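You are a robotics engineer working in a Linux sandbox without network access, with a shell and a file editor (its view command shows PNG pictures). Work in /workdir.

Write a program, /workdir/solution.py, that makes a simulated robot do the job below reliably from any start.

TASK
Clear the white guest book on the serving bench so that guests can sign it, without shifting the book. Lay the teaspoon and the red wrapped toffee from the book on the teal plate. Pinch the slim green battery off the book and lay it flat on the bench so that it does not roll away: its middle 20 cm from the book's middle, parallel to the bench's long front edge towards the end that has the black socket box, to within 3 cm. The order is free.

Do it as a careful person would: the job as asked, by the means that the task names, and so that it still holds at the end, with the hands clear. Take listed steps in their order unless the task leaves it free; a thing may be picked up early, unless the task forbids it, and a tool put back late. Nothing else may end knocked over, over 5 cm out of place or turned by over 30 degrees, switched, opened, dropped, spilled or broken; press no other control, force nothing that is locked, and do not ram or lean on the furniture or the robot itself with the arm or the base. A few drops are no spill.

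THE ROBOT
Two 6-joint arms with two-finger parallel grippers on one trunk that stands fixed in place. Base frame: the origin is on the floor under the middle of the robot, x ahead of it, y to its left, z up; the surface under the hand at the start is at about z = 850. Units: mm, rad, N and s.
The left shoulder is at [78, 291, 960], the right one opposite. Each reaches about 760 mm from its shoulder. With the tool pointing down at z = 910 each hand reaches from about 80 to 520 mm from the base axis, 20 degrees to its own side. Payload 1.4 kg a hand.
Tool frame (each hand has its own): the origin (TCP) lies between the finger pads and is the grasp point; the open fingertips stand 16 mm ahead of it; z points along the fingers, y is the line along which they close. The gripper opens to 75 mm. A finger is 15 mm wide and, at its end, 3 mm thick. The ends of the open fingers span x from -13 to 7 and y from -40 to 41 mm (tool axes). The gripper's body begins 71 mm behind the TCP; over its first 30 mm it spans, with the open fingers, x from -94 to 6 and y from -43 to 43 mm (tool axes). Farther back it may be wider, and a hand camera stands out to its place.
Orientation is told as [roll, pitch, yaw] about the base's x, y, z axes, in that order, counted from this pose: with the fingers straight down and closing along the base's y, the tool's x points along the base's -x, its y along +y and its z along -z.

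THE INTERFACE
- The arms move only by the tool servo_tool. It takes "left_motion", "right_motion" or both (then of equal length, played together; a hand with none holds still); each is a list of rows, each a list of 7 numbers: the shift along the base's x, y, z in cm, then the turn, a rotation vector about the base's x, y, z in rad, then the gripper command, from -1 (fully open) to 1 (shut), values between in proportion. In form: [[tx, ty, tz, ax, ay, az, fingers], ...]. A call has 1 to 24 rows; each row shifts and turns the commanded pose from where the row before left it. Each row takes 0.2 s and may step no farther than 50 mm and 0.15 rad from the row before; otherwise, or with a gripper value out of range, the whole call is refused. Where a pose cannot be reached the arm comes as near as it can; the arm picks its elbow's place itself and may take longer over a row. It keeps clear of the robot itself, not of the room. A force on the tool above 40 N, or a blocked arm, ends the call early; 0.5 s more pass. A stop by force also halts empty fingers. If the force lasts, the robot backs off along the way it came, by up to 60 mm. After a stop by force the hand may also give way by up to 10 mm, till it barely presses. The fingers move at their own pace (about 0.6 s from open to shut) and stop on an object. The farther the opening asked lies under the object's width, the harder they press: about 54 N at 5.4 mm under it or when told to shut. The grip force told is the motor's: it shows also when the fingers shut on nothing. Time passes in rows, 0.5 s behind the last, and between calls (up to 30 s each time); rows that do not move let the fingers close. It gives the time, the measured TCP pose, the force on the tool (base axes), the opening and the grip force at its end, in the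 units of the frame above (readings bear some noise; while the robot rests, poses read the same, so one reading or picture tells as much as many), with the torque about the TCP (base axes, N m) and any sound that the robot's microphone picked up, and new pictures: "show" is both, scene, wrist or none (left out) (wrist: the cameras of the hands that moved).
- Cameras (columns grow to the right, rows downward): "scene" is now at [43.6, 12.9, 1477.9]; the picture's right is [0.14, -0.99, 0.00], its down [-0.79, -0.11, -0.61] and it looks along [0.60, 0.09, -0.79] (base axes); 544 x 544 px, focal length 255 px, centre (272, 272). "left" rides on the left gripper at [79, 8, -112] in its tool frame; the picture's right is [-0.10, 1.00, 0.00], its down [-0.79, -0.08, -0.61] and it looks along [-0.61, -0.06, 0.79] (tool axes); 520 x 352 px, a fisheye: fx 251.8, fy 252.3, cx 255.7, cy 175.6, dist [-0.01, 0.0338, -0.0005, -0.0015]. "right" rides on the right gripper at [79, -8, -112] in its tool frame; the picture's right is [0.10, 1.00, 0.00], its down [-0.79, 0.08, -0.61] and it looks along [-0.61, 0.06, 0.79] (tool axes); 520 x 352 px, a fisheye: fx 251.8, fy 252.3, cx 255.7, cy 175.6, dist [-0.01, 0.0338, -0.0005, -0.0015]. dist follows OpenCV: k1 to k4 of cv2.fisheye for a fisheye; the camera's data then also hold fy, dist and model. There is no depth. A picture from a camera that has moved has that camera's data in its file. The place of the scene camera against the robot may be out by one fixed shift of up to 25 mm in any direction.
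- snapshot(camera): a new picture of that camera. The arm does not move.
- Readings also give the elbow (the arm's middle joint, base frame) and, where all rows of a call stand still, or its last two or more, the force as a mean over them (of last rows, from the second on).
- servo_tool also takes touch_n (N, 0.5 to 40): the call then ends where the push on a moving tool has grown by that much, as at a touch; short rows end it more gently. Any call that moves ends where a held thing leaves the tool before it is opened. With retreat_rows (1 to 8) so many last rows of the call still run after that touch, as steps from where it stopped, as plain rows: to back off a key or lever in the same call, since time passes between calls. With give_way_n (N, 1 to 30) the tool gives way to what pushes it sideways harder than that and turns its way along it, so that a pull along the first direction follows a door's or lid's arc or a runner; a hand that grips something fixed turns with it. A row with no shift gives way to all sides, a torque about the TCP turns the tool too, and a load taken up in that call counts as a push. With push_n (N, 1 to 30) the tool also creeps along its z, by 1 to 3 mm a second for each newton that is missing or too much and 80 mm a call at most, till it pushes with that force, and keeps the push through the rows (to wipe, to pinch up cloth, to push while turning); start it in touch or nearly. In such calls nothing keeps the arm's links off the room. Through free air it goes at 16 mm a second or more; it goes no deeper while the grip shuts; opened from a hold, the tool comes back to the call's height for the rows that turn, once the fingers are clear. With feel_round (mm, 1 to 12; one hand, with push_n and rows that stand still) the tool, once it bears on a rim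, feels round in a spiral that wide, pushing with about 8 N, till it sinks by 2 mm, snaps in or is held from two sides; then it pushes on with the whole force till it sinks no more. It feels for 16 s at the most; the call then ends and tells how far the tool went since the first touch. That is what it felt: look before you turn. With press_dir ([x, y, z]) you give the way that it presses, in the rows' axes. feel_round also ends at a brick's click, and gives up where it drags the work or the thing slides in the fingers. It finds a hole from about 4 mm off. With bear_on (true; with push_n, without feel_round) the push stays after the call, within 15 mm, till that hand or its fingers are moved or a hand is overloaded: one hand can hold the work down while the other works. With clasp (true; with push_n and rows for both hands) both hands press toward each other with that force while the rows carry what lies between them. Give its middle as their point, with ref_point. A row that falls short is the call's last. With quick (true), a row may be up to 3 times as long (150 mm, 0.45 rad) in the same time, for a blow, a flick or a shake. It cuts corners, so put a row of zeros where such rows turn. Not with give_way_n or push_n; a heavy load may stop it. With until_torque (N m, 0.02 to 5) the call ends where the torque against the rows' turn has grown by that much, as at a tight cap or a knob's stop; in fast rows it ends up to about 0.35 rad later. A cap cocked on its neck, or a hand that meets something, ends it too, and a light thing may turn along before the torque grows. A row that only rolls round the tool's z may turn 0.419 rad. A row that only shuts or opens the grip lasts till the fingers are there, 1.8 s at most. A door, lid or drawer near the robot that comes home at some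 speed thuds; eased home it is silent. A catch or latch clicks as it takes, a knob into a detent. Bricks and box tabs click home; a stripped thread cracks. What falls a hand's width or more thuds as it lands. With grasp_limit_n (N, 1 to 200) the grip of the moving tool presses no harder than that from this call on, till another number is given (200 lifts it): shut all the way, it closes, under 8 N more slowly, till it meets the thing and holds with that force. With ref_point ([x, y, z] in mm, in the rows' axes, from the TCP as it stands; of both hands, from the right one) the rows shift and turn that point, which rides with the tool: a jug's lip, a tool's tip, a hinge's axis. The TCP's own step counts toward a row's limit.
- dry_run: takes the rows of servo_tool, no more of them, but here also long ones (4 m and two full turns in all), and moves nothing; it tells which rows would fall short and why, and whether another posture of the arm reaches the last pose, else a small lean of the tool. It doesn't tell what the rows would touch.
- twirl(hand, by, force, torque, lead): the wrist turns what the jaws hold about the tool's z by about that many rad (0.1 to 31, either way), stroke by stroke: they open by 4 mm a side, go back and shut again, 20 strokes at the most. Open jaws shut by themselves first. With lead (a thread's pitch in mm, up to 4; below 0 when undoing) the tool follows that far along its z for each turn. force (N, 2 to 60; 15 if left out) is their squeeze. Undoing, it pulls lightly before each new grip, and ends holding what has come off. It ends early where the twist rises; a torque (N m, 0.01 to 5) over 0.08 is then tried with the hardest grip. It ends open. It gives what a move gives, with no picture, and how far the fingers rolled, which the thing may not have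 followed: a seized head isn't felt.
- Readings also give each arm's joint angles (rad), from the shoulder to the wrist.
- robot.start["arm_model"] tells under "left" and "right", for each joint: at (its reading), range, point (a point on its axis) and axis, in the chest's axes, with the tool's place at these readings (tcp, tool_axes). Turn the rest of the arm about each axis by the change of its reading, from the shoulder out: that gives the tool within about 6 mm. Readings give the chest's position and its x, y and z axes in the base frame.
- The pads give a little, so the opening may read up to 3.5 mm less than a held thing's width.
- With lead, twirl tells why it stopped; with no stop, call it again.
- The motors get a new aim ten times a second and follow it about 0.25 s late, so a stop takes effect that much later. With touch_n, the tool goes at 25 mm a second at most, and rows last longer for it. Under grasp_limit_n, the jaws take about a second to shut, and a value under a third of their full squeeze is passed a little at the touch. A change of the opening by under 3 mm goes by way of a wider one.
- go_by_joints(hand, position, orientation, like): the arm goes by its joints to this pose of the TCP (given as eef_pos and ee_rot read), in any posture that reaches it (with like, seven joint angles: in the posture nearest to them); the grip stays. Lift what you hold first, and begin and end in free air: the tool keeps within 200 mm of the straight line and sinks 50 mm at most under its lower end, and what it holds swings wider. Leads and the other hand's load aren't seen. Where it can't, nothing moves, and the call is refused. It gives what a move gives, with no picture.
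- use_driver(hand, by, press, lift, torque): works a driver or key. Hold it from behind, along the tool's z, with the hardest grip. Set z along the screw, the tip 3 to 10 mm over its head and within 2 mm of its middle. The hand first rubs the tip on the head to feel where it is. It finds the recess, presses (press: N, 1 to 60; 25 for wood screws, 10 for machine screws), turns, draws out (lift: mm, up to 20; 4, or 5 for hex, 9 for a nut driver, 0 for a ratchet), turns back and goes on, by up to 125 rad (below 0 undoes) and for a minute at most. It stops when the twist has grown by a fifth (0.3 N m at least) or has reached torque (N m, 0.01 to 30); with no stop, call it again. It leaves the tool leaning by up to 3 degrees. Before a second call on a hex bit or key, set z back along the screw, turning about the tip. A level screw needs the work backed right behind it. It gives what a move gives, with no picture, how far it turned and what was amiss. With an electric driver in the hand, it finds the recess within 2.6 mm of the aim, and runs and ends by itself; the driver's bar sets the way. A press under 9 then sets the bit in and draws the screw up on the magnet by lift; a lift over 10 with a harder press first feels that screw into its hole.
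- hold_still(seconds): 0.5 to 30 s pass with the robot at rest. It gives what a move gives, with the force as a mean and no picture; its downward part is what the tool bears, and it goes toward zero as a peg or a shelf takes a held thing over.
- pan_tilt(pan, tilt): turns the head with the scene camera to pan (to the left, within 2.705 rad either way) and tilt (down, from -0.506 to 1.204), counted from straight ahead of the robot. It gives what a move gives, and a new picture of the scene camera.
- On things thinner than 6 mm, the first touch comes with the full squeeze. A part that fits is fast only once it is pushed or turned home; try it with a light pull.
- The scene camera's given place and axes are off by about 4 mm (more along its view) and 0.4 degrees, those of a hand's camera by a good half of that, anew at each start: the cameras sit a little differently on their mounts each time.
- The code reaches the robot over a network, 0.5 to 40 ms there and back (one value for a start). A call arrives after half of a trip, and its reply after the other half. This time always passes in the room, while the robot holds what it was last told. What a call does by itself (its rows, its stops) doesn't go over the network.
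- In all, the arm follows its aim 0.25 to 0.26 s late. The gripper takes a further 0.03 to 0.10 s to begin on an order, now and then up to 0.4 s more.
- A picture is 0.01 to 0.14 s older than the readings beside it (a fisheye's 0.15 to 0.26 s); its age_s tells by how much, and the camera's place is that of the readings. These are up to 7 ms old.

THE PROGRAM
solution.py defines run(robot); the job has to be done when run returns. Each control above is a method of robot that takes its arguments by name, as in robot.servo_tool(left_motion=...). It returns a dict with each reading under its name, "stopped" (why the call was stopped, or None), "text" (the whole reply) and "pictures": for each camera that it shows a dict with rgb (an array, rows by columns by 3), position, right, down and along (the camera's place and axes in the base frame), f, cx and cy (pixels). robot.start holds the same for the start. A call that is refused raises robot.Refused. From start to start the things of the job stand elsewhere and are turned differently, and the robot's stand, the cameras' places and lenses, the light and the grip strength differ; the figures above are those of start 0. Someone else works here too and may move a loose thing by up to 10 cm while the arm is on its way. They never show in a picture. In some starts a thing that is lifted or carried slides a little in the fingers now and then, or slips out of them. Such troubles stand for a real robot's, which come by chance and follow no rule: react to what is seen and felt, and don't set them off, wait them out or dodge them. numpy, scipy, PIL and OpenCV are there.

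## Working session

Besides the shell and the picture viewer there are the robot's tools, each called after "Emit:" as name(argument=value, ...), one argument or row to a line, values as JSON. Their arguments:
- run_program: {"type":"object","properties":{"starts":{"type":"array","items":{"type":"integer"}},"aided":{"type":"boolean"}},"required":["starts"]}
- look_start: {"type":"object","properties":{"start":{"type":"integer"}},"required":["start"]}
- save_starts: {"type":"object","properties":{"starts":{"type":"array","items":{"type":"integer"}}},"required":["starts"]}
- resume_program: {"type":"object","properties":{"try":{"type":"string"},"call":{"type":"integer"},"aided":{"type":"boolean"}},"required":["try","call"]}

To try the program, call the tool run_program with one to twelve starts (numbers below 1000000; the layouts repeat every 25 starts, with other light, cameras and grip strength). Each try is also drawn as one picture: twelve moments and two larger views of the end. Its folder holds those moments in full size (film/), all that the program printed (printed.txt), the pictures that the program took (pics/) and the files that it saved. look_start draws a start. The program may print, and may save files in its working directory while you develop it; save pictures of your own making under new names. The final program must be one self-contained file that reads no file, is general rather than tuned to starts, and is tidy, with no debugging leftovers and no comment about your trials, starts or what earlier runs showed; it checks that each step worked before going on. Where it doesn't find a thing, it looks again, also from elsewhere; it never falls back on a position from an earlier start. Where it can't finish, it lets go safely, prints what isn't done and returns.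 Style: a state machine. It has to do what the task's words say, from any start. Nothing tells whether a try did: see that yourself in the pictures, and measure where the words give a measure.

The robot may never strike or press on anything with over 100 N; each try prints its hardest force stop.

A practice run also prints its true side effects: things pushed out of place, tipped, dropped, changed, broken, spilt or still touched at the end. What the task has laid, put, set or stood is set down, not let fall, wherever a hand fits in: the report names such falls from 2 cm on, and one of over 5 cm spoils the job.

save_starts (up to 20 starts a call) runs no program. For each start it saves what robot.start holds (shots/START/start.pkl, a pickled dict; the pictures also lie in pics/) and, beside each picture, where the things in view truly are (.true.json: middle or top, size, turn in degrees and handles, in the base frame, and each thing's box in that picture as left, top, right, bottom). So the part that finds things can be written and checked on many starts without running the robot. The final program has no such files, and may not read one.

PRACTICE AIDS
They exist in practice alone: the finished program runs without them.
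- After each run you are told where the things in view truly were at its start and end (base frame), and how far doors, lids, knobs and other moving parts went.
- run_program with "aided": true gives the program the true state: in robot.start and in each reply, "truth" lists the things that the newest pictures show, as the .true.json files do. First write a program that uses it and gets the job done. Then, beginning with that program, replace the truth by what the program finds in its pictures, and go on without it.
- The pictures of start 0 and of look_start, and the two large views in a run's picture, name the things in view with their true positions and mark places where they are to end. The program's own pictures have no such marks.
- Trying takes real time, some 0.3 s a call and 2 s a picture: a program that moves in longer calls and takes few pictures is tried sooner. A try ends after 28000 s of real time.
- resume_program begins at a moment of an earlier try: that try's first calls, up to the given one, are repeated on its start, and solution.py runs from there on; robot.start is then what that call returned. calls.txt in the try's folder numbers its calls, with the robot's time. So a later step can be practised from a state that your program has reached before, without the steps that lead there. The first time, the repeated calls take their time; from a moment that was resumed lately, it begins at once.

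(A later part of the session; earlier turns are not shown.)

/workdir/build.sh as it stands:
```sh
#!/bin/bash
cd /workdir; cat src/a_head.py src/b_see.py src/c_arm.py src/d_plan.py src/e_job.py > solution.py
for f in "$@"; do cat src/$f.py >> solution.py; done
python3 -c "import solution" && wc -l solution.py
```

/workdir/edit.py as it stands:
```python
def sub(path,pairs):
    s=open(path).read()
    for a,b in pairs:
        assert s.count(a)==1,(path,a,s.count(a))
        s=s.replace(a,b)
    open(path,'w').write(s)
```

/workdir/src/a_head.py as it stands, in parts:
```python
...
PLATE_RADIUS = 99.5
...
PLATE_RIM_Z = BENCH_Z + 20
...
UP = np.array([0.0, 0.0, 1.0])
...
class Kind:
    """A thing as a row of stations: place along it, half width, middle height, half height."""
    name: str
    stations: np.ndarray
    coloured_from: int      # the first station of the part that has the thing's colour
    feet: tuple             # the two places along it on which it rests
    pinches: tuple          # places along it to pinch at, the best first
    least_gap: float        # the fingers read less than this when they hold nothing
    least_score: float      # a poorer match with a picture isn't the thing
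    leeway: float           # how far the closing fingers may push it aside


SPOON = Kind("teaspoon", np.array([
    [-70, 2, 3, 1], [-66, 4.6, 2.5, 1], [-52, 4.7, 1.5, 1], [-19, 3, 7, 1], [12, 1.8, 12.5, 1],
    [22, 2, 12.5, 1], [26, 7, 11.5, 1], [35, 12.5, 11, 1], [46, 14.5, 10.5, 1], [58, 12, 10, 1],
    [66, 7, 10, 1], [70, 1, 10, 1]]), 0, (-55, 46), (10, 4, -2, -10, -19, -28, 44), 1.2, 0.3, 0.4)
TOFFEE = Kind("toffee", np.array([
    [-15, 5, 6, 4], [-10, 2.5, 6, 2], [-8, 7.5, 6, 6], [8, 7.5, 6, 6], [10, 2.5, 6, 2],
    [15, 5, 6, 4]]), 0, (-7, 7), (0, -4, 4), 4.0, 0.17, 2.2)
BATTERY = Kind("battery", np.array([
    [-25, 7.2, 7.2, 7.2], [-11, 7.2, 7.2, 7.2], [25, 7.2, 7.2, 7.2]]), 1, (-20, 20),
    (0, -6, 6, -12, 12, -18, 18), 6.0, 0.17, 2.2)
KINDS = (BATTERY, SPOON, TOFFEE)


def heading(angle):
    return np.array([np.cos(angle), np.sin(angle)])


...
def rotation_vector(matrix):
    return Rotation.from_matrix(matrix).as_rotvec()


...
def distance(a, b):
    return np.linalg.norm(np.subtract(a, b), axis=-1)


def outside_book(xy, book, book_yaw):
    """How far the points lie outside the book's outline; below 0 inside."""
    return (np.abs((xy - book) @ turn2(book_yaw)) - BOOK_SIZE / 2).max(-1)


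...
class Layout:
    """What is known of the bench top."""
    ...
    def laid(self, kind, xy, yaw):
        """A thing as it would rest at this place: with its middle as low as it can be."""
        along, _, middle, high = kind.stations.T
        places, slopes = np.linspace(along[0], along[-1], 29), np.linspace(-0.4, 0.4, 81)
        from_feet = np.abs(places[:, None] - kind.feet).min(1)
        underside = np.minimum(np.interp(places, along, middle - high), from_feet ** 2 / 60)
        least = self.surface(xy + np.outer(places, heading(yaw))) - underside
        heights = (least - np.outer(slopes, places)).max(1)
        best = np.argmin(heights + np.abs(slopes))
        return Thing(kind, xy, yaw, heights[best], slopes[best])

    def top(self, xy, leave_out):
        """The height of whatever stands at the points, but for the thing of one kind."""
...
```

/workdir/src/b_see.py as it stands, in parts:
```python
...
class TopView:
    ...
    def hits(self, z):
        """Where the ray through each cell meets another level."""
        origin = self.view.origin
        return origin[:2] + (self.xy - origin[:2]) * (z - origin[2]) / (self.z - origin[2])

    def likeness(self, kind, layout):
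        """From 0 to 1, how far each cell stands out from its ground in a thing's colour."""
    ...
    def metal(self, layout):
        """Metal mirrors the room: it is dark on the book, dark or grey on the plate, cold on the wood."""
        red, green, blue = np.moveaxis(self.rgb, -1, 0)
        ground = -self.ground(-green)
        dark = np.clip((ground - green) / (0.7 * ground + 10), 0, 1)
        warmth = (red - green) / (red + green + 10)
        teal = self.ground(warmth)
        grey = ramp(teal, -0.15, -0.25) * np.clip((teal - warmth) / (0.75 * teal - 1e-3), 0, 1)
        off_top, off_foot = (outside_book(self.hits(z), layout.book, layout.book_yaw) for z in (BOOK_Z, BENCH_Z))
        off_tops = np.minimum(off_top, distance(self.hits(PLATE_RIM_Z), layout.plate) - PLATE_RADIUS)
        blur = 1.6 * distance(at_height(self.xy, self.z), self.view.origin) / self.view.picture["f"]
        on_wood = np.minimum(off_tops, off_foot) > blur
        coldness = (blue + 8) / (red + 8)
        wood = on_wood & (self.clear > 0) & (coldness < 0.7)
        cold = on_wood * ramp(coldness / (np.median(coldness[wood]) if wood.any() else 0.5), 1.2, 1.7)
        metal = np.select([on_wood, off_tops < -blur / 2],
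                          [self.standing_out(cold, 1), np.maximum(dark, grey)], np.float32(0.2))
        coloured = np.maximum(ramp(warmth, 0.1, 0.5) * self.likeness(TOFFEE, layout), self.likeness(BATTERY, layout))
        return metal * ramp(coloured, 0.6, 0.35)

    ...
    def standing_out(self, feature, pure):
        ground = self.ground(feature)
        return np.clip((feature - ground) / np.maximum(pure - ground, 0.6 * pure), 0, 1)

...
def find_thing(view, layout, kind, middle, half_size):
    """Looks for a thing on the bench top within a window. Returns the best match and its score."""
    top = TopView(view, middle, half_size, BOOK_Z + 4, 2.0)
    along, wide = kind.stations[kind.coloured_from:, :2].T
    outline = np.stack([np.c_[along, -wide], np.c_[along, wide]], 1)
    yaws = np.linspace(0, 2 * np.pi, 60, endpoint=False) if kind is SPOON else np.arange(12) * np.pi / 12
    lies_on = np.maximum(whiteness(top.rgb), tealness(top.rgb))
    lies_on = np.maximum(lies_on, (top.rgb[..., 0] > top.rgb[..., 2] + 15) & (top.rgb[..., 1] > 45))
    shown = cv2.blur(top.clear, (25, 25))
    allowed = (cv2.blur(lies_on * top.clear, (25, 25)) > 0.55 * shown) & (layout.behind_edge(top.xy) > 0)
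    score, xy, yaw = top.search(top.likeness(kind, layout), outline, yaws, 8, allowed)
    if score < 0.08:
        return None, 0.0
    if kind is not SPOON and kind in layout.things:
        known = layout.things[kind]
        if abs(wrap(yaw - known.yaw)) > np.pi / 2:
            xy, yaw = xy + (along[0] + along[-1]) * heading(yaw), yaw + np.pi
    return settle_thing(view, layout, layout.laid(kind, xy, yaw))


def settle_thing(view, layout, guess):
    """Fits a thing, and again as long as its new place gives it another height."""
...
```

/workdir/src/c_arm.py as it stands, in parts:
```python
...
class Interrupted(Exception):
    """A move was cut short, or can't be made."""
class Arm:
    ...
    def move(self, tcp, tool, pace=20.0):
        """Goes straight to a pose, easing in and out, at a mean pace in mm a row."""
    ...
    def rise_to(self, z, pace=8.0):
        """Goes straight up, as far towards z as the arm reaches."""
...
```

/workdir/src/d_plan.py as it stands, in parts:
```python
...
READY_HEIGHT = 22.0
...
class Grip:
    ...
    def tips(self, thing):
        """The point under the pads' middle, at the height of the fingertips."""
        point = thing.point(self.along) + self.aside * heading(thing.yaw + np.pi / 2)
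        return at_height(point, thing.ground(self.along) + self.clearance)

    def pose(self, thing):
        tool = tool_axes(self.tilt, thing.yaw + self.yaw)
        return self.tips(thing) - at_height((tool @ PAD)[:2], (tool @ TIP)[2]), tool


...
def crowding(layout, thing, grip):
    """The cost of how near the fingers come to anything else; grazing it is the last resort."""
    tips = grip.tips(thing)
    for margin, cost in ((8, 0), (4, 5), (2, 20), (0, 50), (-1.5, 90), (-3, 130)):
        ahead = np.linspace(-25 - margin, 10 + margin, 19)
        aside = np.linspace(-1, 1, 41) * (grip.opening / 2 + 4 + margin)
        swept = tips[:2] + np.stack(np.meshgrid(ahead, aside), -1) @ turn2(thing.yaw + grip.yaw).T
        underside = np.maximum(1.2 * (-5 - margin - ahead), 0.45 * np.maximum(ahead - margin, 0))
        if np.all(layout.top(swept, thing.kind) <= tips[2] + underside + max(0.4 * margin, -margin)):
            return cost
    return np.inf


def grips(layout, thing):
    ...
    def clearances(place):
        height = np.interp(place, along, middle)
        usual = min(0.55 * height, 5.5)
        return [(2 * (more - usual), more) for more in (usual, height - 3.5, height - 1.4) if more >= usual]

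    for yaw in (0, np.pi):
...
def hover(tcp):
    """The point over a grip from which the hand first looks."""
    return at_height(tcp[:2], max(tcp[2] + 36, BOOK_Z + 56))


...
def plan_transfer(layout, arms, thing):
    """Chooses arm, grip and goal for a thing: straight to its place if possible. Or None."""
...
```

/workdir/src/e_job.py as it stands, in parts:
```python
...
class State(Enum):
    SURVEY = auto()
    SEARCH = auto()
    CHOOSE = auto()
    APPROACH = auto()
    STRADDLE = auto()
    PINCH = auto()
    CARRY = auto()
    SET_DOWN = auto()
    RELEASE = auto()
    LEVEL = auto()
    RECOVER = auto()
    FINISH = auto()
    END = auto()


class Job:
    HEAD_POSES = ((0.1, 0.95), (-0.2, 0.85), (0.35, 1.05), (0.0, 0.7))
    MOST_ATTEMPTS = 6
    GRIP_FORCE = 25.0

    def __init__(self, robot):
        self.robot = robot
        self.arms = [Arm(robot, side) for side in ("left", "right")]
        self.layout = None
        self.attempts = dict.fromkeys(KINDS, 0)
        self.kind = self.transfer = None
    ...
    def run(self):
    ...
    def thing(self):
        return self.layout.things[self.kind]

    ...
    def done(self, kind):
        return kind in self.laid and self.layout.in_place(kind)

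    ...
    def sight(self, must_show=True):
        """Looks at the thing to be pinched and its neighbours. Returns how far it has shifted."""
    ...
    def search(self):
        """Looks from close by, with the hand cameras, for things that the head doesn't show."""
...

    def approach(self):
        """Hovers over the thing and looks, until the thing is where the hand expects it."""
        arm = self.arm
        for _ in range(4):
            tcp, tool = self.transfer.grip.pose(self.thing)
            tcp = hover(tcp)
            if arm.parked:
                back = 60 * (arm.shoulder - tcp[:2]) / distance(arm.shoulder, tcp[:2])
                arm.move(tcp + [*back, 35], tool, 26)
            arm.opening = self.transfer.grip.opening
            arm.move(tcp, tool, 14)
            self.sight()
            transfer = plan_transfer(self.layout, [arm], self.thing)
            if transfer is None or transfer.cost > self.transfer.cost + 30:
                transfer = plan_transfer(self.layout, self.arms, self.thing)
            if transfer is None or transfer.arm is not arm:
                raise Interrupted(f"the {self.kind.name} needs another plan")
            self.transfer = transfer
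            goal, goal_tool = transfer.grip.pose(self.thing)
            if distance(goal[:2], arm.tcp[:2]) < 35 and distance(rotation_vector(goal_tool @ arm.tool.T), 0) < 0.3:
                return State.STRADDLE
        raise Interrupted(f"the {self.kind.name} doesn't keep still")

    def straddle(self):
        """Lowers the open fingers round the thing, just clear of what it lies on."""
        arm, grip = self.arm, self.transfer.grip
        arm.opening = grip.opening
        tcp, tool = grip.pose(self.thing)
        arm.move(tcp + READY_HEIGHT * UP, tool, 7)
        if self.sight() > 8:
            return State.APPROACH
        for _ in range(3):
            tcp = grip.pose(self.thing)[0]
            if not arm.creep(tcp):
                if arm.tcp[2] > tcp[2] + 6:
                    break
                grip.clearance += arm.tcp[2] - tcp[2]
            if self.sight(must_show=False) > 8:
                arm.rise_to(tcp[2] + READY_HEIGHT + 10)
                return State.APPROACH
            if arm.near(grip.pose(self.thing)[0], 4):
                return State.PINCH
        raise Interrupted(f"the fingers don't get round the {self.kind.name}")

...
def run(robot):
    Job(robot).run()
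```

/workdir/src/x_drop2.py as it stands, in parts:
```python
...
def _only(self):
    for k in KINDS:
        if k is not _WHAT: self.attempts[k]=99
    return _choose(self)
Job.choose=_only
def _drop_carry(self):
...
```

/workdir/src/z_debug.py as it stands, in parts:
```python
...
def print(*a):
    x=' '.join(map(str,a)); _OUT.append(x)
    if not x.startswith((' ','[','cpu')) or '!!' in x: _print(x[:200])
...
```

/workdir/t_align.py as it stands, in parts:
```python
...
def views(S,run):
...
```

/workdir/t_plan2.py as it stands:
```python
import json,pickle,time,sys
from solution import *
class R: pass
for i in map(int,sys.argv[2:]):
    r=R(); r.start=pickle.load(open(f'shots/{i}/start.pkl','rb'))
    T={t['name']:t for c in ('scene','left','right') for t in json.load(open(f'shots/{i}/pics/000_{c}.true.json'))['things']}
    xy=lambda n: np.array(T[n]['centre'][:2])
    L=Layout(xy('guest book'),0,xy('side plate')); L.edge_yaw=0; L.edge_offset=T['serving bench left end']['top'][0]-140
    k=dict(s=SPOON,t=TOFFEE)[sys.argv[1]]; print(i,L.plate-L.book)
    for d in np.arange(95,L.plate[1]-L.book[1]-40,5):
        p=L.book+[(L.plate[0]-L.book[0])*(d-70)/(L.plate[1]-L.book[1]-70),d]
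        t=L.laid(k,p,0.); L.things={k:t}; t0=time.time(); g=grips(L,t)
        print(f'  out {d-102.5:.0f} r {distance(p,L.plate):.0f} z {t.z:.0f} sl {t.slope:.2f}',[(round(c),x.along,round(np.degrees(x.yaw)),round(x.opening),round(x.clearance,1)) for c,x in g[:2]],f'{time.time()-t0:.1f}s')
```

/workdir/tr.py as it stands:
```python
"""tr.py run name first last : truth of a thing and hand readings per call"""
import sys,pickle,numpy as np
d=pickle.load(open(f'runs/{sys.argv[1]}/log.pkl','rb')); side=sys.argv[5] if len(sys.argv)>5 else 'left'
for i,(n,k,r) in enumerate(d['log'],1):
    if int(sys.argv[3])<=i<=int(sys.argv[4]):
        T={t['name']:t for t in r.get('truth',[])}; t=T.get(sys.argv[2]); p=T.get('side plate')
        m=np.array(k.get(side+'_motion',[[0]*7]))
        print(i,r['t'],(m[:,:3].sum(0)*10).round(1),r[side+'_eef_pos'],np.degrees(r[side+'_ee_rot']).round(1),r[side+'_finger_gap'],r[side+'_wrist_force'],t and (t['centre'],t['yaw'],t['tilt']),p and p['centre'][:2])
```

```bash
cd /workdir && python3 - <<'E'
from edit import sub
sub('src/b_see.py',[('''        off_tops = np.minimum(off_top, distance(self.hits(PLATE_RIM_Z), layout.plate) - PLATE_RADIUS)
''','''        off_rim = distance(self.hits(PLATE_RIM_Z), layout.plate) - PLATE_RADIUS
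'''),
('on_wood = np.minimum(off_tops, off_foot) > blur','on_wood = np.min([off_top, off_foot, off_rim], axis=0) > blur'),
('''        metal = np.select([on_wood, off_tops < -blur / 2],
                          [self.standing_out(cold, 1), np.maximum(dark, grey)], np.float32(0.2))
''','''        metal = np.where(on_wood, self.standing_out(cold, 1), np.maximum(dark, grey))
''')])
sub('src/d_plan.py',[('''    tips = grip.tips(thing)
    for margin, cost in ((8, 0), (4, 5), (2, 20), (0, 50), (-1.5, 90), (-3, 130)):
''','''    tips = replace(grip, clearance=max(grip.clearance, 0.5)).tips(thing)
    for margin, cost in ((-3, np.inf), (-1.5, 130), (0, 90), (2, 50), (4, 20), (8, 5)):
'''),
('''        if np.all(layout.top(swept, thing.kind) <= tips[2] + underside + max(0.4 * margin, -margin)):
            return cost
    return np.inf
''','''        if np.any(layout.top(swept, thing.kind) > tips[2] + underside + max(0.4 * margin, -margin)):
            return cost
    return 0
'''),
('''        usual = min(0.55 * height, 5.5)
        return [(2 * (more - usual), more) for more in (usual, height - 3.5, height - 1.4) if more >= usual]
''','''        usual = min(height - 2.8, 0.55 * height, 5.5)
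        return [(2 * (more - usual), more) for more in (usual, height - 3.5, height - 1.4) if more >= usual]
''')])
sub('src/a_head.py',[('(10, 4, -2, -10, -19, -28, 44)','(10, 4, -2, -10, -19, -28, 44, -40, -52, -62)')])
E
./build.sh;  python3 t_like.py 024_start5:52 024_start5:54 024_start5:60 024_start2:s1 024_start2:46 024_start19:s-1;  python3 t_plan2.py s 19 1 2>&1 | sed 's/np.float64//g' | cut -c1-140 | grep -v -e 'r [4-7]'
```

```text
1323 solution.py
024_start5:52 (array([-10.3,   0.6]), np.float64(-2.8), -4.0, 860, np.float64(-0.12), 870.0, np.float32(0.41))
024_start5:54 (array([-12.6,   1.9]), np.float64(174.7), -4.0, 865, np.float64(0.0), 870.0, np.float32(0.31))
024_start5:60 (array([9. , 7.1]), np.float64(-175.2), -4.0, 864, np.float64(0.01), 870.0, np.float32(0.31))
024_start2:s1 (array([-1. ,  1.5]), np.float64(-2.9), -2.0, 859, np.float64(0.04), 868.0, np.float32(0.52))
024_start2:46 (array([-2.6,  7.7]), np.float64(-3.2), -2.0, 856, np.float64(0.11), 868.0, np.float32(0.68))
024_start19:s-1 (array([4.2, 0.6]), np.float64(-179.6), 1.0, 850, np.float64(0.0), 859.0, np.float32(0.43))
19 [  8. 215.]
  out -8 r 120 z 861 sl 0.00 [(3, 10, 0, 13, 5.5), (3, 10, 180, 13, 5.5)] 0.0s
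  out -2 r 115 z 861 sl 0.00 [(7, -2, 0, 14, (6.5)), (7, -2, 180, 14, (6.5))] 0.1s
  out 2 r 110 z 850 sl 0.00 [(103, 4, 0, 13, (9.7)), (103, 4, 180, 13, (9.7))] 0.1s
  out 8 r 105 z 850 sl 0.00 [(138, -19, 0, 12, (3.9)), (139, -28, 180, 13, (2.7))] 0.1s
  out 12 r 100 z 850 sl 0.00 [(62, -52, 0, 15, (-1.3)), (63, -62, 180, 15, (-0.6))] 0.2s
  out 18 r 95 z 864 sl 0.03 [(0, 10, 0, 26, 5.5), (0, 10, 180, 26, 5.5)] 0.0s
  out 22 r 90 z 868 sl 0.04 [(0, 10, 0, 26, 5.5), (0, 10, 180, 26, 5.5)] 0.0s
  out 28 r 85 z 868 sl 0.01 [(0, 10, 0, 26, 5.5), (0, 10, 180, 26, 5.5)] 0.0s
  out 32 r 80 z 868 sl -0.02 [(0, 10, 0, 26, 5.5), (0, 10, 180, 26, 5.5)] 0.0s
1 [-17. 244.]
  out -8 r 150 z 861 sl 0.00 [(0, 10, 0, 26, 5.5), (0, 10, 180, 26, 5.5)] 0.0s
  out -2 r 145 z 861 sl 0.00 [(0, 10, 0, 26, 5.5), (0, 10, 180, 26, 5.5)] 0.0s
  out 2 r 140 z 850 sl 0.00 [(99, 4, 0, 26, (9.7)), (99, 4, 180, 26, (9.7))] 0.1s
  out 8 r 135 z 850 sl 0.00 [(94, 10, 0, 10, 5.5), (94, 10, 180, 10, 5.5)] 0.1s
  out 12 r 130 z 850 sl 0.00 [(13, 4, 0, 10, (9.7)), (13, 4, 180, 10, (9.7))] 0.2s
  out 18 r 125 z 850 sl 0.00 [(4, 10, 0, 10, 5.5), (4, 10, 180, 10, 5.5)] 0.0s
  out 22 r 120 z 850 sl 0.00 [(3, 10, 0, 13, 5.5), (3, 10, 180, 13, 5.5)] 0.0s
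  out 28 r 115 z 850 sl 0.00 [(8, 10, 0, 13, 5.5), (8, 10, 180, 13, 5.5)] 0.2s
  out 32 r 110 z 850 sl 0.00 [(18, -62, 0, 15, (-0.6)), (33, -62, 180, 15, (-0.6))] 0.2s
  out 38 r 104 z 850 sl 0.00 [(62, -62, 0, 18, (-0.6)), (103, -62, 180, 15, (-0.6))] 0.1s
  out 42 r 99 z 861 sl -0.17 [(8, -52, 180, 31, (-1.3)), (9, -62, 0, 31, (-0.6))] 0.1s
  out 48 r 94 z 861 sl -0.15 [(7, -19, 180, 28, (5.6)), (8, -10, 0, 27, (7.2))] 0.1s
  out 52 r 89 z 869 sl -0.01 [(0, 10, 0, 26, 5.5), (0, 10, 180, 26, 5.5)] 0.0s
  out 58 r 84 z 870 sl 0.01 [(0, 10, 0, 26, 5.5), (0, 10, 180, 26, 5.5)] 0.0s
```

View /workdir/pics/ov.png

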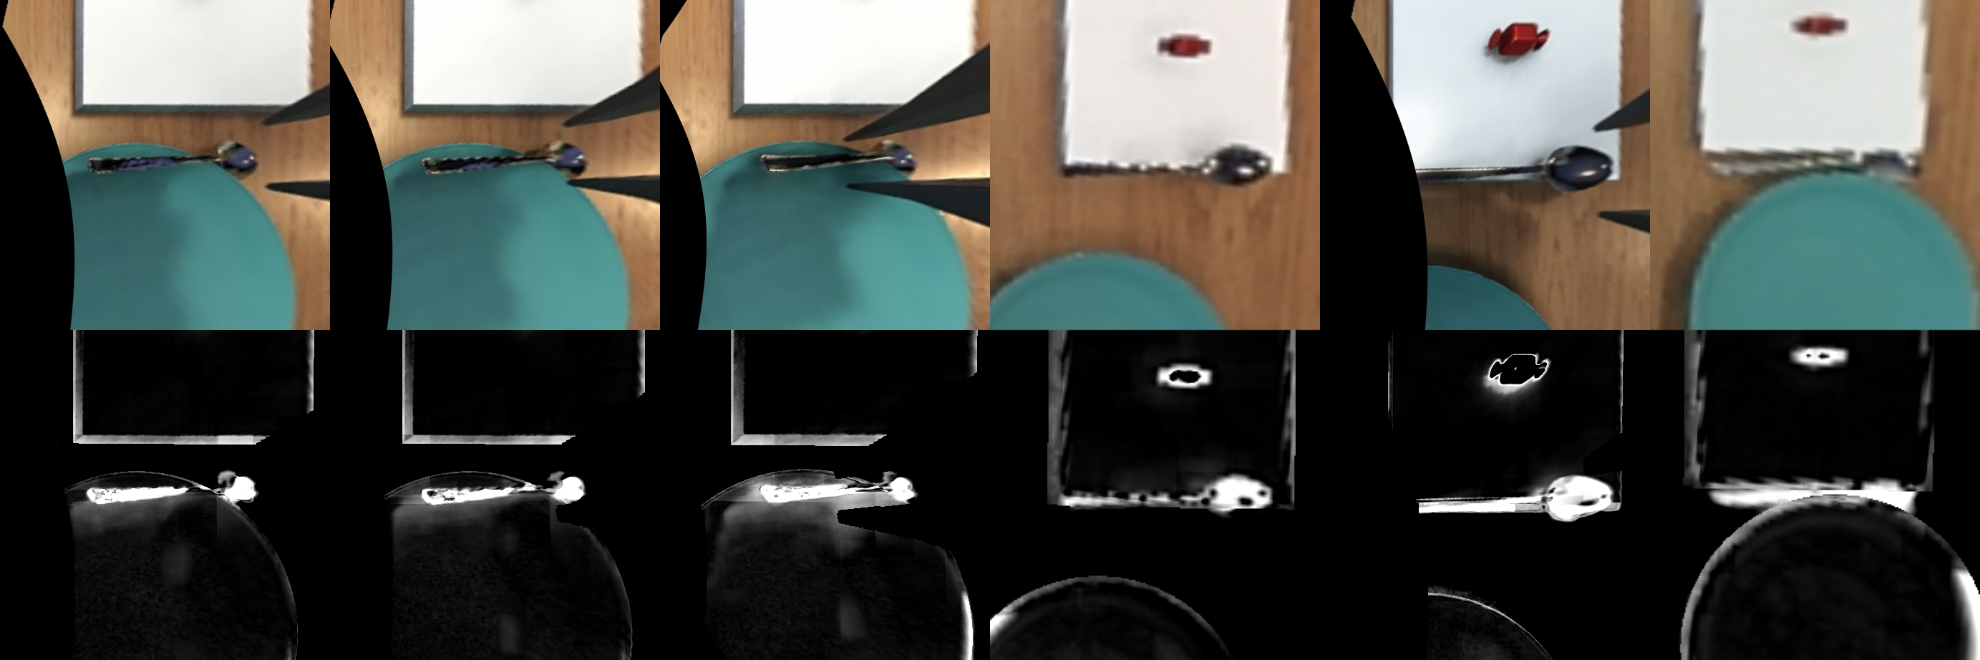

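```bash
cd /workdir && cp src/b_see.py /tmp/b1.py && python3 - <<'E'
from edit import sub
sub('src/b_see.py',[('''        ground = -self.ground(-green)
''','''        matt = cv2.morphologyEx(green, cv2.MORPH_OPEN, np.ones((int(7 / self.step) | 1,) * 2, np.uint8))
        ground = -self.ground(-matt)
'''),
('''        metal = np.where(on_wood, self.standing_out(cold, 1), np.maximum(dark, grey))
''','''        metal = np.where(on_wood, self.standing_out(cold, 1), np.maximum(dark, grey))
        metal[(off_top > blur / 2) & (off_foot < 0)] *= 0.4
''')])
E
cat > t_spoon.py <<'E'
import sys,pickle,glob,numpy as np,types
from multiprocessing import Pool
from t_align import views
def load(a,b):
    m=types.ModuleType('m'); sys.modules['m']=m; exec(open(a).read()+open(b).read(),m.__dict__); return m
VERS=[('src_v23/a_head.py','src_v23/b_see.py'),('src/a_head.py','/tmp/b1.py'),('src/a_head.py','src/b_see.py')]
def work(run):
    Ss=[load(*v) for v in VERS]; out=[]; rng=np.random.default_rng(0); last=None
    for e,v,T,side,rep in views(Ss[0],run):
        t=T['teaspoon']; st=e['state']
        xy=np.array(t['centre'][:2])+st[6:8]-T['guest book']['centre'][:2]
        if np.linalg.norm(xy-rep[side+'_eef_pos'][:2])>110 or rep[side+'_grasp_force']>5: continue
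        key=np.round(np.array(rep[side+'_eef_pos'])/6).tolist()
        if key==last: continue
        last=key; d=rng.normal(size=3)*[3,2,.02]; row=[]
        for S in Ss:
            L=S.Layout(st[6:8],st[8],st[9:])
            th,sc=S.settle_thing(v,L,L.laid(S.SPOON,xy+d[:2],np.radians(t['yaw'])+d[2]))
            row.append([*(th.xy-xy),np.degrees(th.yaw)-t['yaw'],sc])
        r=np.linalg.norm(xy-st[9:]); o=Ss[0].outside_book(xy,st[6:8],st[8])
        out.append(('book' if o<-10 else 'plate' if r<55 else 'rim' if r<100 else 'edge' if o<0 else 'wood',run[5:],e['n'],row))
    return out
if __name__=='__main__':
    runs=[r for p in sys.argv[1].split(',') for r in sorted(glob.glob(f'runs/{p}*'))]
    with Pool(2) as p: res=sum(p.map(work,runs),[])
    for c in ('book','plate','rim','edge','wood'):
        a=np.array([r[3] for r in res if r[0]==c])
        if len(a):
            for i in range(len(VERS)): print(c,len(a),i,'mean',a[:,i].mean(0).round(2),'sd',a[:,i].std(0).round(2),'min score',np.sort(a[:,i,3])[:3].round(2))
E
time python3 t_spoon.py 018,022,024 2>&1 | cut -c1-160 | tail -20
```

```text
book 117 0 mean [-0.96  0.51 -0.1   0.55] sd [2.13 0.63 0.58 0.09] min score [0.32 0.34 0.35]
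book 117 1 mean [-3.05  0.63 -0.02  0.59] sd [2.74 0.62 0.61 0.08] min score [0.37 0.38 0.39]
book 117 2 mean [-2.48  0.66  0.08  0.58] sd [2.81 0.61 0.7  0.07] min score [0.39 0.4  0.41]
plate 13 0 mean [-1.99 -0.68  1.32  0.45] sd [5.57 1.   1.44 0.2 ] min score [0.   0.   0.43]
plate 13 1 mean [-2.17 -0.62  1.5   0.48] sd [5.12 1.16 1.65 0.21] min score [0.   0.   0.45]
plate 13 2 mean [-1.25 -0.62  1.31  0.5 ] sd [3.89 0.79 1.1  0.22] min score [0.   0.   0.49]
rim 20 0 mean [-0.72  0.1  -1.39  0.38] sd [4.69 3.29 3.08 0.08] min score [0.23 0.28 0.29]
rim 20 1 mean [-11.62   3.27  -0.21   0.41] sd [17.2   4.44  8.48  0.16] min score [0.   0.   0.34]
rim 20 2 mean [-6.11  2.47 -1.04  0.44] sd [13.08  4.47  9.2   0.17] min score [0.   0.   0.36]
edge 4 0 mean [ 2.57  6.88 -0.25  0.52] sd [10.55  0.62  0.14  0.05] min score [0.44 0.53 0.55]
edge 4 1 mean [-1.21  7.68 -0.51  0.68] sd [3.8  0.22 0.62 0.01] min score [0.66 0.68 0.68]
edge 4 2 mean [ 4.19  8.01 -0.34  0.62] sd [8.61 0.29 0.73 0.03] min score [0.59 0.6  0.64]
wood 53 0 mean [-3.56 -1.47 -1.01  0.33] sd [5.06 3.68 4.88 0.07] min score [0.2  0.22 0.22]
wood 53 1 mean [-1.59 -0.07  0.03  0.7 ] sd [2.04 0.69 1.44 0.07] min score [0.54 0.59 0.61]
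wood 53 2 mean [-1.32  0.02  0.29  0.69] sd [1.79 0.72 1.68 0.1 ] min score [0.47 0.5  0.51]
real	1m14.532s
user	2m8.196s
sys	0m8.617s
```

```bash
cd /workdir && cat >> t_spoon.py <<'E'
    for r in res:
        if r[0] in sys.argv[2:]: print(r[:3],np.round(r[3],1).tolist())
E
python3 t_spoon.py 022_start2,022_start19,022_start9,024_start5,024_start23 rim plate 2>&1 | cut -c1-160 | grep "^("
```

```text
('rim', '022_start2', 116) [[-2.1, 8.5, -8.3, 0.4], [-23.9, 8.1, -16.4, 0.4], [-16.5, 7.0, -14.6, 0.4]]
('rim', '022_start2', 118) [[-1.7, 10.7, -10.9, 0.4], [-26.0, 10.1, -18.5, 0.4], [-23.9, 9.3, -20.0, 0.4]]
('rim', '022_start2', 124) [[-15.7, -0.8, -1.1, 0.2], [-11.1, 8.6, -12.8, 0.5], [1.7, 3.7, -20.0, 0.5]]
('plate', '022_start19', 88) [[-1.2, 0.1, 2.8, 0.5], [-3.7, 0.6, 3.5, 0.5], [-2.7, 0.1, 1.5, 0.5]]
('plate', '022_start19', 90) [[-1.4, 0.5, 3.1, 0.5], [-1.9, 0.7, 3.3, 0.5], [-1.9, 0.7, 3.6, 0.5]]
('plate', '022_start19', 95) [[1.4, 1.0, 4.1, 0.4], [-0.3, 1.7, 4.9, 0.5], [-4.1, 0.7, 3.4, 0.5]]
('plate', '022_start19', 142) [[-5.1, -1.2, 1.2, 0.6], [-5.1, -1.4, 1.5, 0.6], [-5.1, -1.4, 1.5, 0.6]]
('plate', '022_start19', 144) [[-3.9, -0.7, 1.2, 0.6], [-4.6, -0.9, 1.7, 0.6], [-4.6, -0.9, 1.7, 0.6]]
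('plate', '022_start19', 151) [[-4.0, -1.2, 1.4, 0.5], [-4.5, -1.5, 1.5, 0.6], [-4.5, -1.5, 1.5, 0.6]]
('plate', '022_start19', 174) [[-4.2, -0.5, 1.8, 0.5], [-4.5, -0.5, 2.1, 0.6], [-5.3, -0.7, 1.3, 0.6]]
('plate', '022_start19', 176) [[9.4, -2.0, 0.7, 0.0], [9.6, -2.0, 0.3, 0.0], [9.6, -2.0, 0.3, 0.0]]
('rim', '022_start9', 219) [[-3.6, -1.2, 0.8, 0.6], [-1.1, -0.7, 0.2, 0.6], [-0.6, -0.7, 0.1, 0.7]]
('rim', '022_start9', 221) [[-4.3, -0.9, -0.6, 0.5], [-1.3, -1.1, 0.2, 0.6], [-1.1, -1.2, 0.2, 0.7]]
('rim', '022_start9', 226) [[-5.9, -0.9, -1.0, 0.5], [-1.4, -1.2, 0.2, 0.5], [-1.4, -1.2, 0.2, 0.6]]
('plate', '022_start9', 278) [[0.1, -0.1, 1.0, 0.6], [0.4, -0.1, 1.0, 0.7], [0.4, -0.1, 1.0, 0.7]]
('plate', '022_start9', 280) [[0.0, -0.2, 0.9, 0.6], [-0.7, -0.4, 0.6, 0.6], [0.5, -0.4, 0.6, 0.6]]
('plate', '022_start9', 286) [[-16.9, -2.9, -1.9, 0.4], [-14.2, -3.0, -1.9, 0.4], [0.0, -1.3, -0.4, 0.5]]
('plate', '022_start9', 308) [[-0.6, -0.4, 0.7, 0.6], [0.4, -0.3, 0.8, 0.7], [0.4, -0.3, 0.8, 0.7]]
('plate', '022_start9', 310) [[0.5, -1.1, 0.0, 0.0], [1.0, -1.0, 0.3, 0.0], [1.0, -1.0, 0.3, 0.0]]
('rim', '024_start5', 39) [[3.0, -1.5, -0.5, 0.4], [4.0, 1.2, 4.1, 0.5], [4.0, 1.2, 4.1, 0.5]]
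('rim', '024_start5', 42) [[-0.4, -0.0, -0.4, 0.4], [-3.9, -1.0, -3.6, 0.5], [-3.0, -1.3, -3.9, 0.5]]
('rim', '024_start5', 44) [[5.0, -1.8, -0.6, 0.4], [4.2, 0.8, 3.6, 0.5], [4.1, 0.7, 3.0, 0.5]]
('rim', '024_start5', 46) [[4.8, -1.4, -1.6, 0.4], [-40.9, 3.6, 0.1, 0.3], [-5.9, -0.3, -2.3, 0.5]]
('rim', '024_start5', 48) [[2.1, -1.4, -1.4, 0.4], [-2.1, 0.1, 0.6, 0.4], [-2.3, -0.3, 0.0, 0.4]]
('rim', '024_start5', 50) [[4.2, -1.5, -1.5, 0.4], [-21.9, 1.3, -0.5, 0.4], [-23.9, 1.6, 0.3, 0.4]]
('rim', '024_start5', 52) [[3.1, -2.1, -1.6, 0.4], [-7.5, 0.4, 1.0, 0.4], [-6.5, -0.2, -0.4, 0.4]]
('rim', '024_start5', 54) [[3.0, -1.8, -2.5, 0.4], [-2.5, 2.8, 5.4, 0.4], [-2.8, 3.1, 5.4, 0.4]]
('rim', '024_start5', 60) [[-2.9, 0.4, 2.2, 0.3], [7.6, 11.7, 16.4, 0.0], [12.3, 12.0, 17.4, 0.0]]
('rim', '024_start5', 69) [[2.2, -2.1, -1.5, 0.4], [-2.2, -0.1, 1.6, 0.5], [-1.2, -0.4, 1.0, 0.5]]
('rim', '024_start5', 71) [[0.9, -1.1, -1.9, 0.4], [-6.4, -0.9, -4.3, 0.4], [-6.1, -0.8, -4.6, 0.4]]
('rim', '024_start5', 78) [[-3.5, 0.7, 2.6, 0.3], [2.6, 12.6, 17.3, 0.0], [6.9, 13.6, 17.1, 0.0]]
('rim', '024_start5', 83) [[-2.5, 0.7, 1.6, 0.3], [-48.1, 4.1, 0.9, 0.4], [-48.1, 4.6, -0.7, 0.4]]
('rim', '024_start5', 87) [[-0.1, -0.5, 0.5, 0.3], [-50.4, 4.8, 0.2, 0.3], [-7.9, -1.1, -3.2, 0.4]]
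```

```bash
cd /workdir && cp src/a_head.py /tmp/a1.py && python3 - <<'E'
from edit import sub
sub('src/a_head.py',[('best = np.argmin(heights + np.abs(slopes))','best = np.argmin(heights + kind.pinches[0] * slopes + np.abs(slopes))'),
('with its middle as low as it can be','with its weight as low as it can be'),
('# places along it to pinch at, the best first','# places along it to pinch at; the first and best is where it balances')])
s=open('src/a_head.py').read()
open('/tmp/a2.py','w').write(s.replace('kind.pinches[0] * slopes','1.8*kind.pinches[0] * slopes'))
s=open('t_spoon.py').read()
s=s.replace("('src/a_head.py','/tmp/b1.py'),('src/a_head.py','src/b_see.py')]","('src/a_head.py','src/b_see.py'),('/tmp/a2.py','src/b_see.py')]")
open('t_spoon.py','w').write(s)
E
python3 t_spoon.py 022_start2,024_start5 rim 2>&1 | cut -c1-160 | grep "^("; python3 tr.py 024_start5 teaspoon 20 26 | cut -c1-200 | head -8
```

```text
('rim', '022_start2', 116) [[-2.1, 8.5, -8.3, 0.4], [-16.5, 7.0, -14.6, 0.4], [-1.2, 1.4, -2.1, 0.6]]
('rim', '022_start2', 118) [[-1.7, 10.7, -10.9, 0.4], [-23.9, 9.3, -20.0, 0.4], [-1.4, 0.7, -2.3, 0.7]]
('rim', '022_start2', 124) [[-15.7, -0.8, -1.1, 0.2], [1.7, 3.7, -20.0, 0.5], [-1.9, 2.1, -3.8, 0.6]]
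('rim', '024_start5', 39) [[3.0, -1.5, -0.5, 0.4], [4.0, 1.2, 4.1, 0.5], [1.1, 0.2, 0.9, 0.6]]
('rim', '024_start5', 42) [[-0.4, -0.0, -0.4, 0.4], [-3.0, -1.3, -3.9, 0.5], [0.8, -1.5, -2.7, 0.6]]
('rim', '024_start5', 44) [[5.0, -1.8, -0.6, 0.4], [4.1, 0.7, 3.0, 0.5], [3.1, -0.3, 0.5, 0.6]]
('rim', '024_start5', 46) [[4.8, -1.4, -1.6, 0.4], [-0.6, -0.6, -0.9, 0.6], [-0.6, -0.6, -0.9, 0.6]]
('rim', '024_start5', 48) [[2.1, -1.4, -1.4, 0.4], [-2.3, -0.3, 0.0, 0.4], [-0.3, 0.0, -0.4, 0.5]]
('rim', '024_start5', 50) [[4.2, -1.5, -1.5, 0.4], [-23.9, 1.6, 0.3, 0.4], [-1.2, -0.6, -1.2, 0.6]]
('rim', '024_start5', 52) [[3.1, -2.1, -1.6, 0.4], [-6.5, -0.2, -0.4, 0.4], [0.2, -0.5, -0.6, 0.6]]
('rim', '024_start5', 54) [[3.0, -1.8, -2.5, 0.4], [-2.8, 3.1, 5.4, 0.4], [0.1, 0.1, 0.5, 0.5]]
('rim', '024_start5', 60) [[-2.9, 0.4, 2.2, 0.3], [12.6, 11.8, 16.2, 0.0], [-2.2, 0.7, 0.8, 0.5]]
('rim', '024_start5', 69) [[2.2, -2.1, -1.5, 0.4], [3.7, 0.9, 3.6, 0.5], [1.0, -0.8, -1.0, 0.6]]
('rim', '024_start5', 71) [[0.9, -1.1, -1.9, 0.4], [-6.1, -0.8, -4.6, 0.4], [-0.4, -1.5, -2.7, 0.6]]
('rim', '024_start5', 78) [[-3.5, 0.7, 2.6, 0.3], [6.9, 13.6, 17.1, 0.0], [6.9, 13.6, 17.1, 0.0]]
('rim', '024_start5', 83) [[-2.5, 0.7, 1.6, 0.3], [-48.1, 4.6, -0.7, 0.4], [-1.3, -0.6, -0.5, 0.5]]
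('rim', '024_start5', 87) [[-0.1, -0.5, 0.5, 0.3], [-7.9, -1.1, -3.2, 0.4], [-1.7, -0.6, -0.4, 0.5]]
20 31.2 [-0.  1. -0.] [593.0, 28.3, 876.2] [ -2.8 -38.1   2.1] 25.8 [4.3, -1.9, 1.1] ([589.0, 25.0, 868.0], 0.0, 0) [540.0, 186.0]
21 32.0 [0. 0. 0.] [592.9, 28.6, 875.8] [ -2.7 -38.    2.1] 25.8 [4.1, -1.5, 1.5] ([589.0, 25.0, 868.0], 0.0, 0) [540.0, 186.0]
22 34.2 [-0.   0.9 -0. ] [592.9, 29.1, 874.5] [ -2.7 -38.    2.1] 25.8 [3.5, -2.7, 0.3] ([589.0, 25.0, 868.0], 0.0, 0) [540.0, 186.0]
23 34.9 [0. 0. 0.] [592.8, 29.1, 874.0] [ -2.7 -38.    2.1] 25.8 [4.3, -2.4, 0.7] ([589.0, 25.0, 868.0], 0.0, 0) [540.0, 186.0]
24 37.0 [-0.   0.6 -0. ] [592.6, 29.7, 872.4] [ -2.7 -38.    2.2] 25.8 [2.4, -2.3, 0.9] ([589.0, 25.0, 868.0], 0.0, 0) [540.0, 186.0]
25 37.8 [0. 0. 0.] [592.6, 29.7, 872.4] [ -2.7 -38.    2.2] 25.8 [4.3, -1.1, 1.0] ([589.0, 25.0, 868.0], 0.0, 0) [540.0, 186.0]
26 41.6 [0. 0. 0.] [593.4, 29.8, 872.3] [ -2.7 -38.3   2.2] 4.9 [-1.2, 1.1, 0.7] ([590.0, 25.0, 868.0], 0.0, 0) [540.0, 186.0]
```

```bash
cd /workdir && cp /tmp/a1.py src/a_head.py && python3 - <<'E'
from edit import sub
sub('src/a_head.py',[('best = np.argmin(heights + np.abs(slopes))','best = np.argmin(heights + kind.balance * slopes + np.abs(slopes))'),
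('with its middle as low as it can be','with its weight as low as it can be'),
('''    coloured_from: int      # the first station of the part that has the thing's colour
    feet: tuple             # the two places along it on which it rests
    pinches: tuple          # places along it to pinch at, the best first
    least_gap: float        # the fingers read less than this when they hold nothing
    least_score: float      # a poorer match with a picture isn't the thing
    leeway: float           # how far the closing fingers may push it aside
''','''    feet: tuple                 # the two places along it on which it rests
    pinches: tuple              # places along it to pinch at, the best first
    least_gap: float            # the fingers read less than this when they hold nothing
    least_score: float = 0.17   # a poorer match with a picture isn't the thing
    leeway: float = 2.2         # how far the closing fingers may push it aside
    balance: float = 0.0        # the place along it where it balances
    coloured_from: int = 0      # the first station of the part that has the thing's colour
''')])
s=open('src/a_head.py').read()
a=s.index('SPOON = Kind('); b=s.index('KINDS = ')
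s=s[:a]+'''SPOON = Kind(
    "teaspoon",
    np.array([[-70, 2, 3, 1], [-66, 4.6, 2.5, 1], [-52, 4.7, 1.5, 1], [-19, 3, 7, 1], [12, 1.8, 12.5, 1],
              [22, 2, 12.5, 1], [26, 7, 11.5, 1], [35, 12.5, 11, 1], [46, 14.5, 10.5, 1], [58, 12, 10, 1],
              [66, 7, 10, 1], [70, 1, 10, 1]]),
    feet=(-55, 46), pinches=(10, 4, -2, -10, -19, -28, 44, -40, -52, -62),
    least_gap=1.2, least_score=0.3, leeway=0.4, balance=18)
TOFFEE = Kind(
    "toffee",
    np.array([[-15, 5, 6, 4], [-10, 2.5, 6, 2], [-8, 7.5, 6, 6], [8, 7.5, 6, 6], [10, 2.5, 6, 2], [15, 5, 6, 4]]),
    feet=(-7, 7), pinches=(0, -4, 4), least_gap=4.0)
BATTERY = Kind(
    "battery",
    np.array([[-25, 7.2, 7.2, 7.2], [-11, 7.2, 7.2, 7.2], [25, 7.2, 7.2, 7.2]]),
    feet=(-20, 20), pinches=(0, -6, 6, -12, 12, -18, 18), least_gap=6.0, coloured_from=1)
'''+s[b:]
open('src/a_head.py','w').write(s)

sub('src/b_see.py',[('''    score, xy, yaw = top.search(top.likeness(kind, layout), outline, yaws, 8, allowed)
''','''    if kind is SPOON:       # other things on the bench are grey too
        allowed &= np.minimum(outside_book(top.xy, layout.book, layout.book_yaw),
                              distance(top.xy, layout.plate) - PLATE_RADIUS) < 130
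    score, xy, yaw = top.search(top.likeness(kind, layout), outline, yaws, 8, allowed)
''')])
s=open('src/e_job.py').read()
a=s.index('    def approach(self):'); b=s.index('    def straddle(self):')
s=s[:a]+'''    def replan(self):
        """Plans anew for the thing as it is seen now, unless the other arm would do better."""
        transfer = plan_transfer(self.layout, [self.arm], self.thing)
        if transfer is None or transfer.cost > self.transfer.cost + 30:
            transfer = plan_transfer(self.layout, self.arms, self.thing)
        if transfer is None or transfer.arm is not self.arm:
            raise Interrupted(f"the {self.kind.name} needs another plan")
        self.transfer = transfer

    def approach(self):
        """Hovers over the thing and looks, until the thing is where the hand expects it."""
        arm = self.arm
        for _ in range(4):
            tcp, tool = self.transfer.grip.pose(self.thing)
            tcp = hover(tcp)
            if arm.parked:
                back = 60 * (arm.shoulder - tcp[:2]) / distance(arm.shoulder, tcp[:2])
                arm.move(tcp + [*back, 35], tool, 26)
            arm.opening = self.transfer.grip.opening
            arm.move(tcp, tool, 14)
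            self.sight()
            self.replan()
            tcp, tool = self.transfer.grip.pose(self.thing)
            if distance(tcp[:2], arm.tcp[:2]) < 35 and distance(rotation_vector(tool @ arm.tool.T), 0) < 0.3:
                return State.STRADDLE
        raise Interrupted(f"the {self.kind.name} doesn't keep still")

    def back_off(self):
        """Rises clear of a thing that has shifted, to come at it again."""
        self.arm.rise_to(hover(self.arm.tcp - READY_HEIGHT * UP)[2])
        self.replan()
        return State.APPROACH

'''+s[b:]
open('src/e_job.py','w').write(s)
sub('src/e_job.py',[('''        if self.sight() > 8:
            return State.APPROACH
''','''        if self.sight() > 8:
            return self.back_off()
'''),('''                arm.rise_to(tcp[2] + READY_HEIGHT + 10)
                return State.APPROACH
''','''                return self.back_off()
''')])
sub('src/x_drop2.py',[('''        if k is not _WHAT: self.attempts[k]=99
''','''        if k is not _WHAT: self.attempts[k]=99
    self.done=lambda k: k is not _WHAT or Job.done(self,k)
''')])
E
sed -n '/def straddle/,/def pinch/p' src/e_job.py
```

```text
    def straddle(self):
        """Lowers the open fingers round the thing, just clear of what it lies on."""
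        arm, grip = self.arm, self.transfer.grip
        arm.opening = grip.opening
        tcp, tool = grip.pose(self.thing)
        arm.move(tcp + READY_HEIGHT * UP, tool, 7)
        if self.sight() > 8:
            return self.back_off()
        for _ in range(3):
            tcp = grip.pose(self.thing)[0]
            if not arm.creep(tcp):
                if arm.tcp[2] > tcp[2] + 6:
                    break
                grip.clearance += arm.tcp[2] - tcp[2]
            if self.sight(must_show=False) > 8:
                return self.back_off()
            if arm.near(grip.pose(self.thing)[0], 4):
                return State.PINCH
        raise Interrupted(f"the fingers don't get round the {self.kind.name}")

    def pinch(self):
```

```bash
cd /workdir && python3 - <<'E'
from edit import sub
s=open('src/e_job.py').read()
a=s.index('    def back_off(self):'); b=s.index('    def straddle(self):')
s=s[:a]+s[b:]
s=s.replace('return self.back_off()','return State.BACK_OFF')
s=s.replace('''    def pinch(self):''','''    def back_off(self):
        """Rises clear of a thing that has shifted, to come at it again."""
        self.arm.rise_to(hover(self.arm.tcp)[2])
        if self.attempts[self.kind] >= self.MOST_ATTEMPTS:
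            raise Interrupted(f"the {self.kind.name} doesn't keep still")
        self.attempts[self.kind] += 1
        self.replan()
        return State.APPROACH

    def pinch(self):''').replace('''    PINCH = auto()''','''    BACK_OFF = auto()
    PINCH = auto()''').replace('MOST_ATTEMPTS = 6','MOST_ATTEMPTS = 8')
open('src/e_job.py','w').write(s)
E
./build.sh z_debug x_drop2
```

```text
1444 solution.py
```

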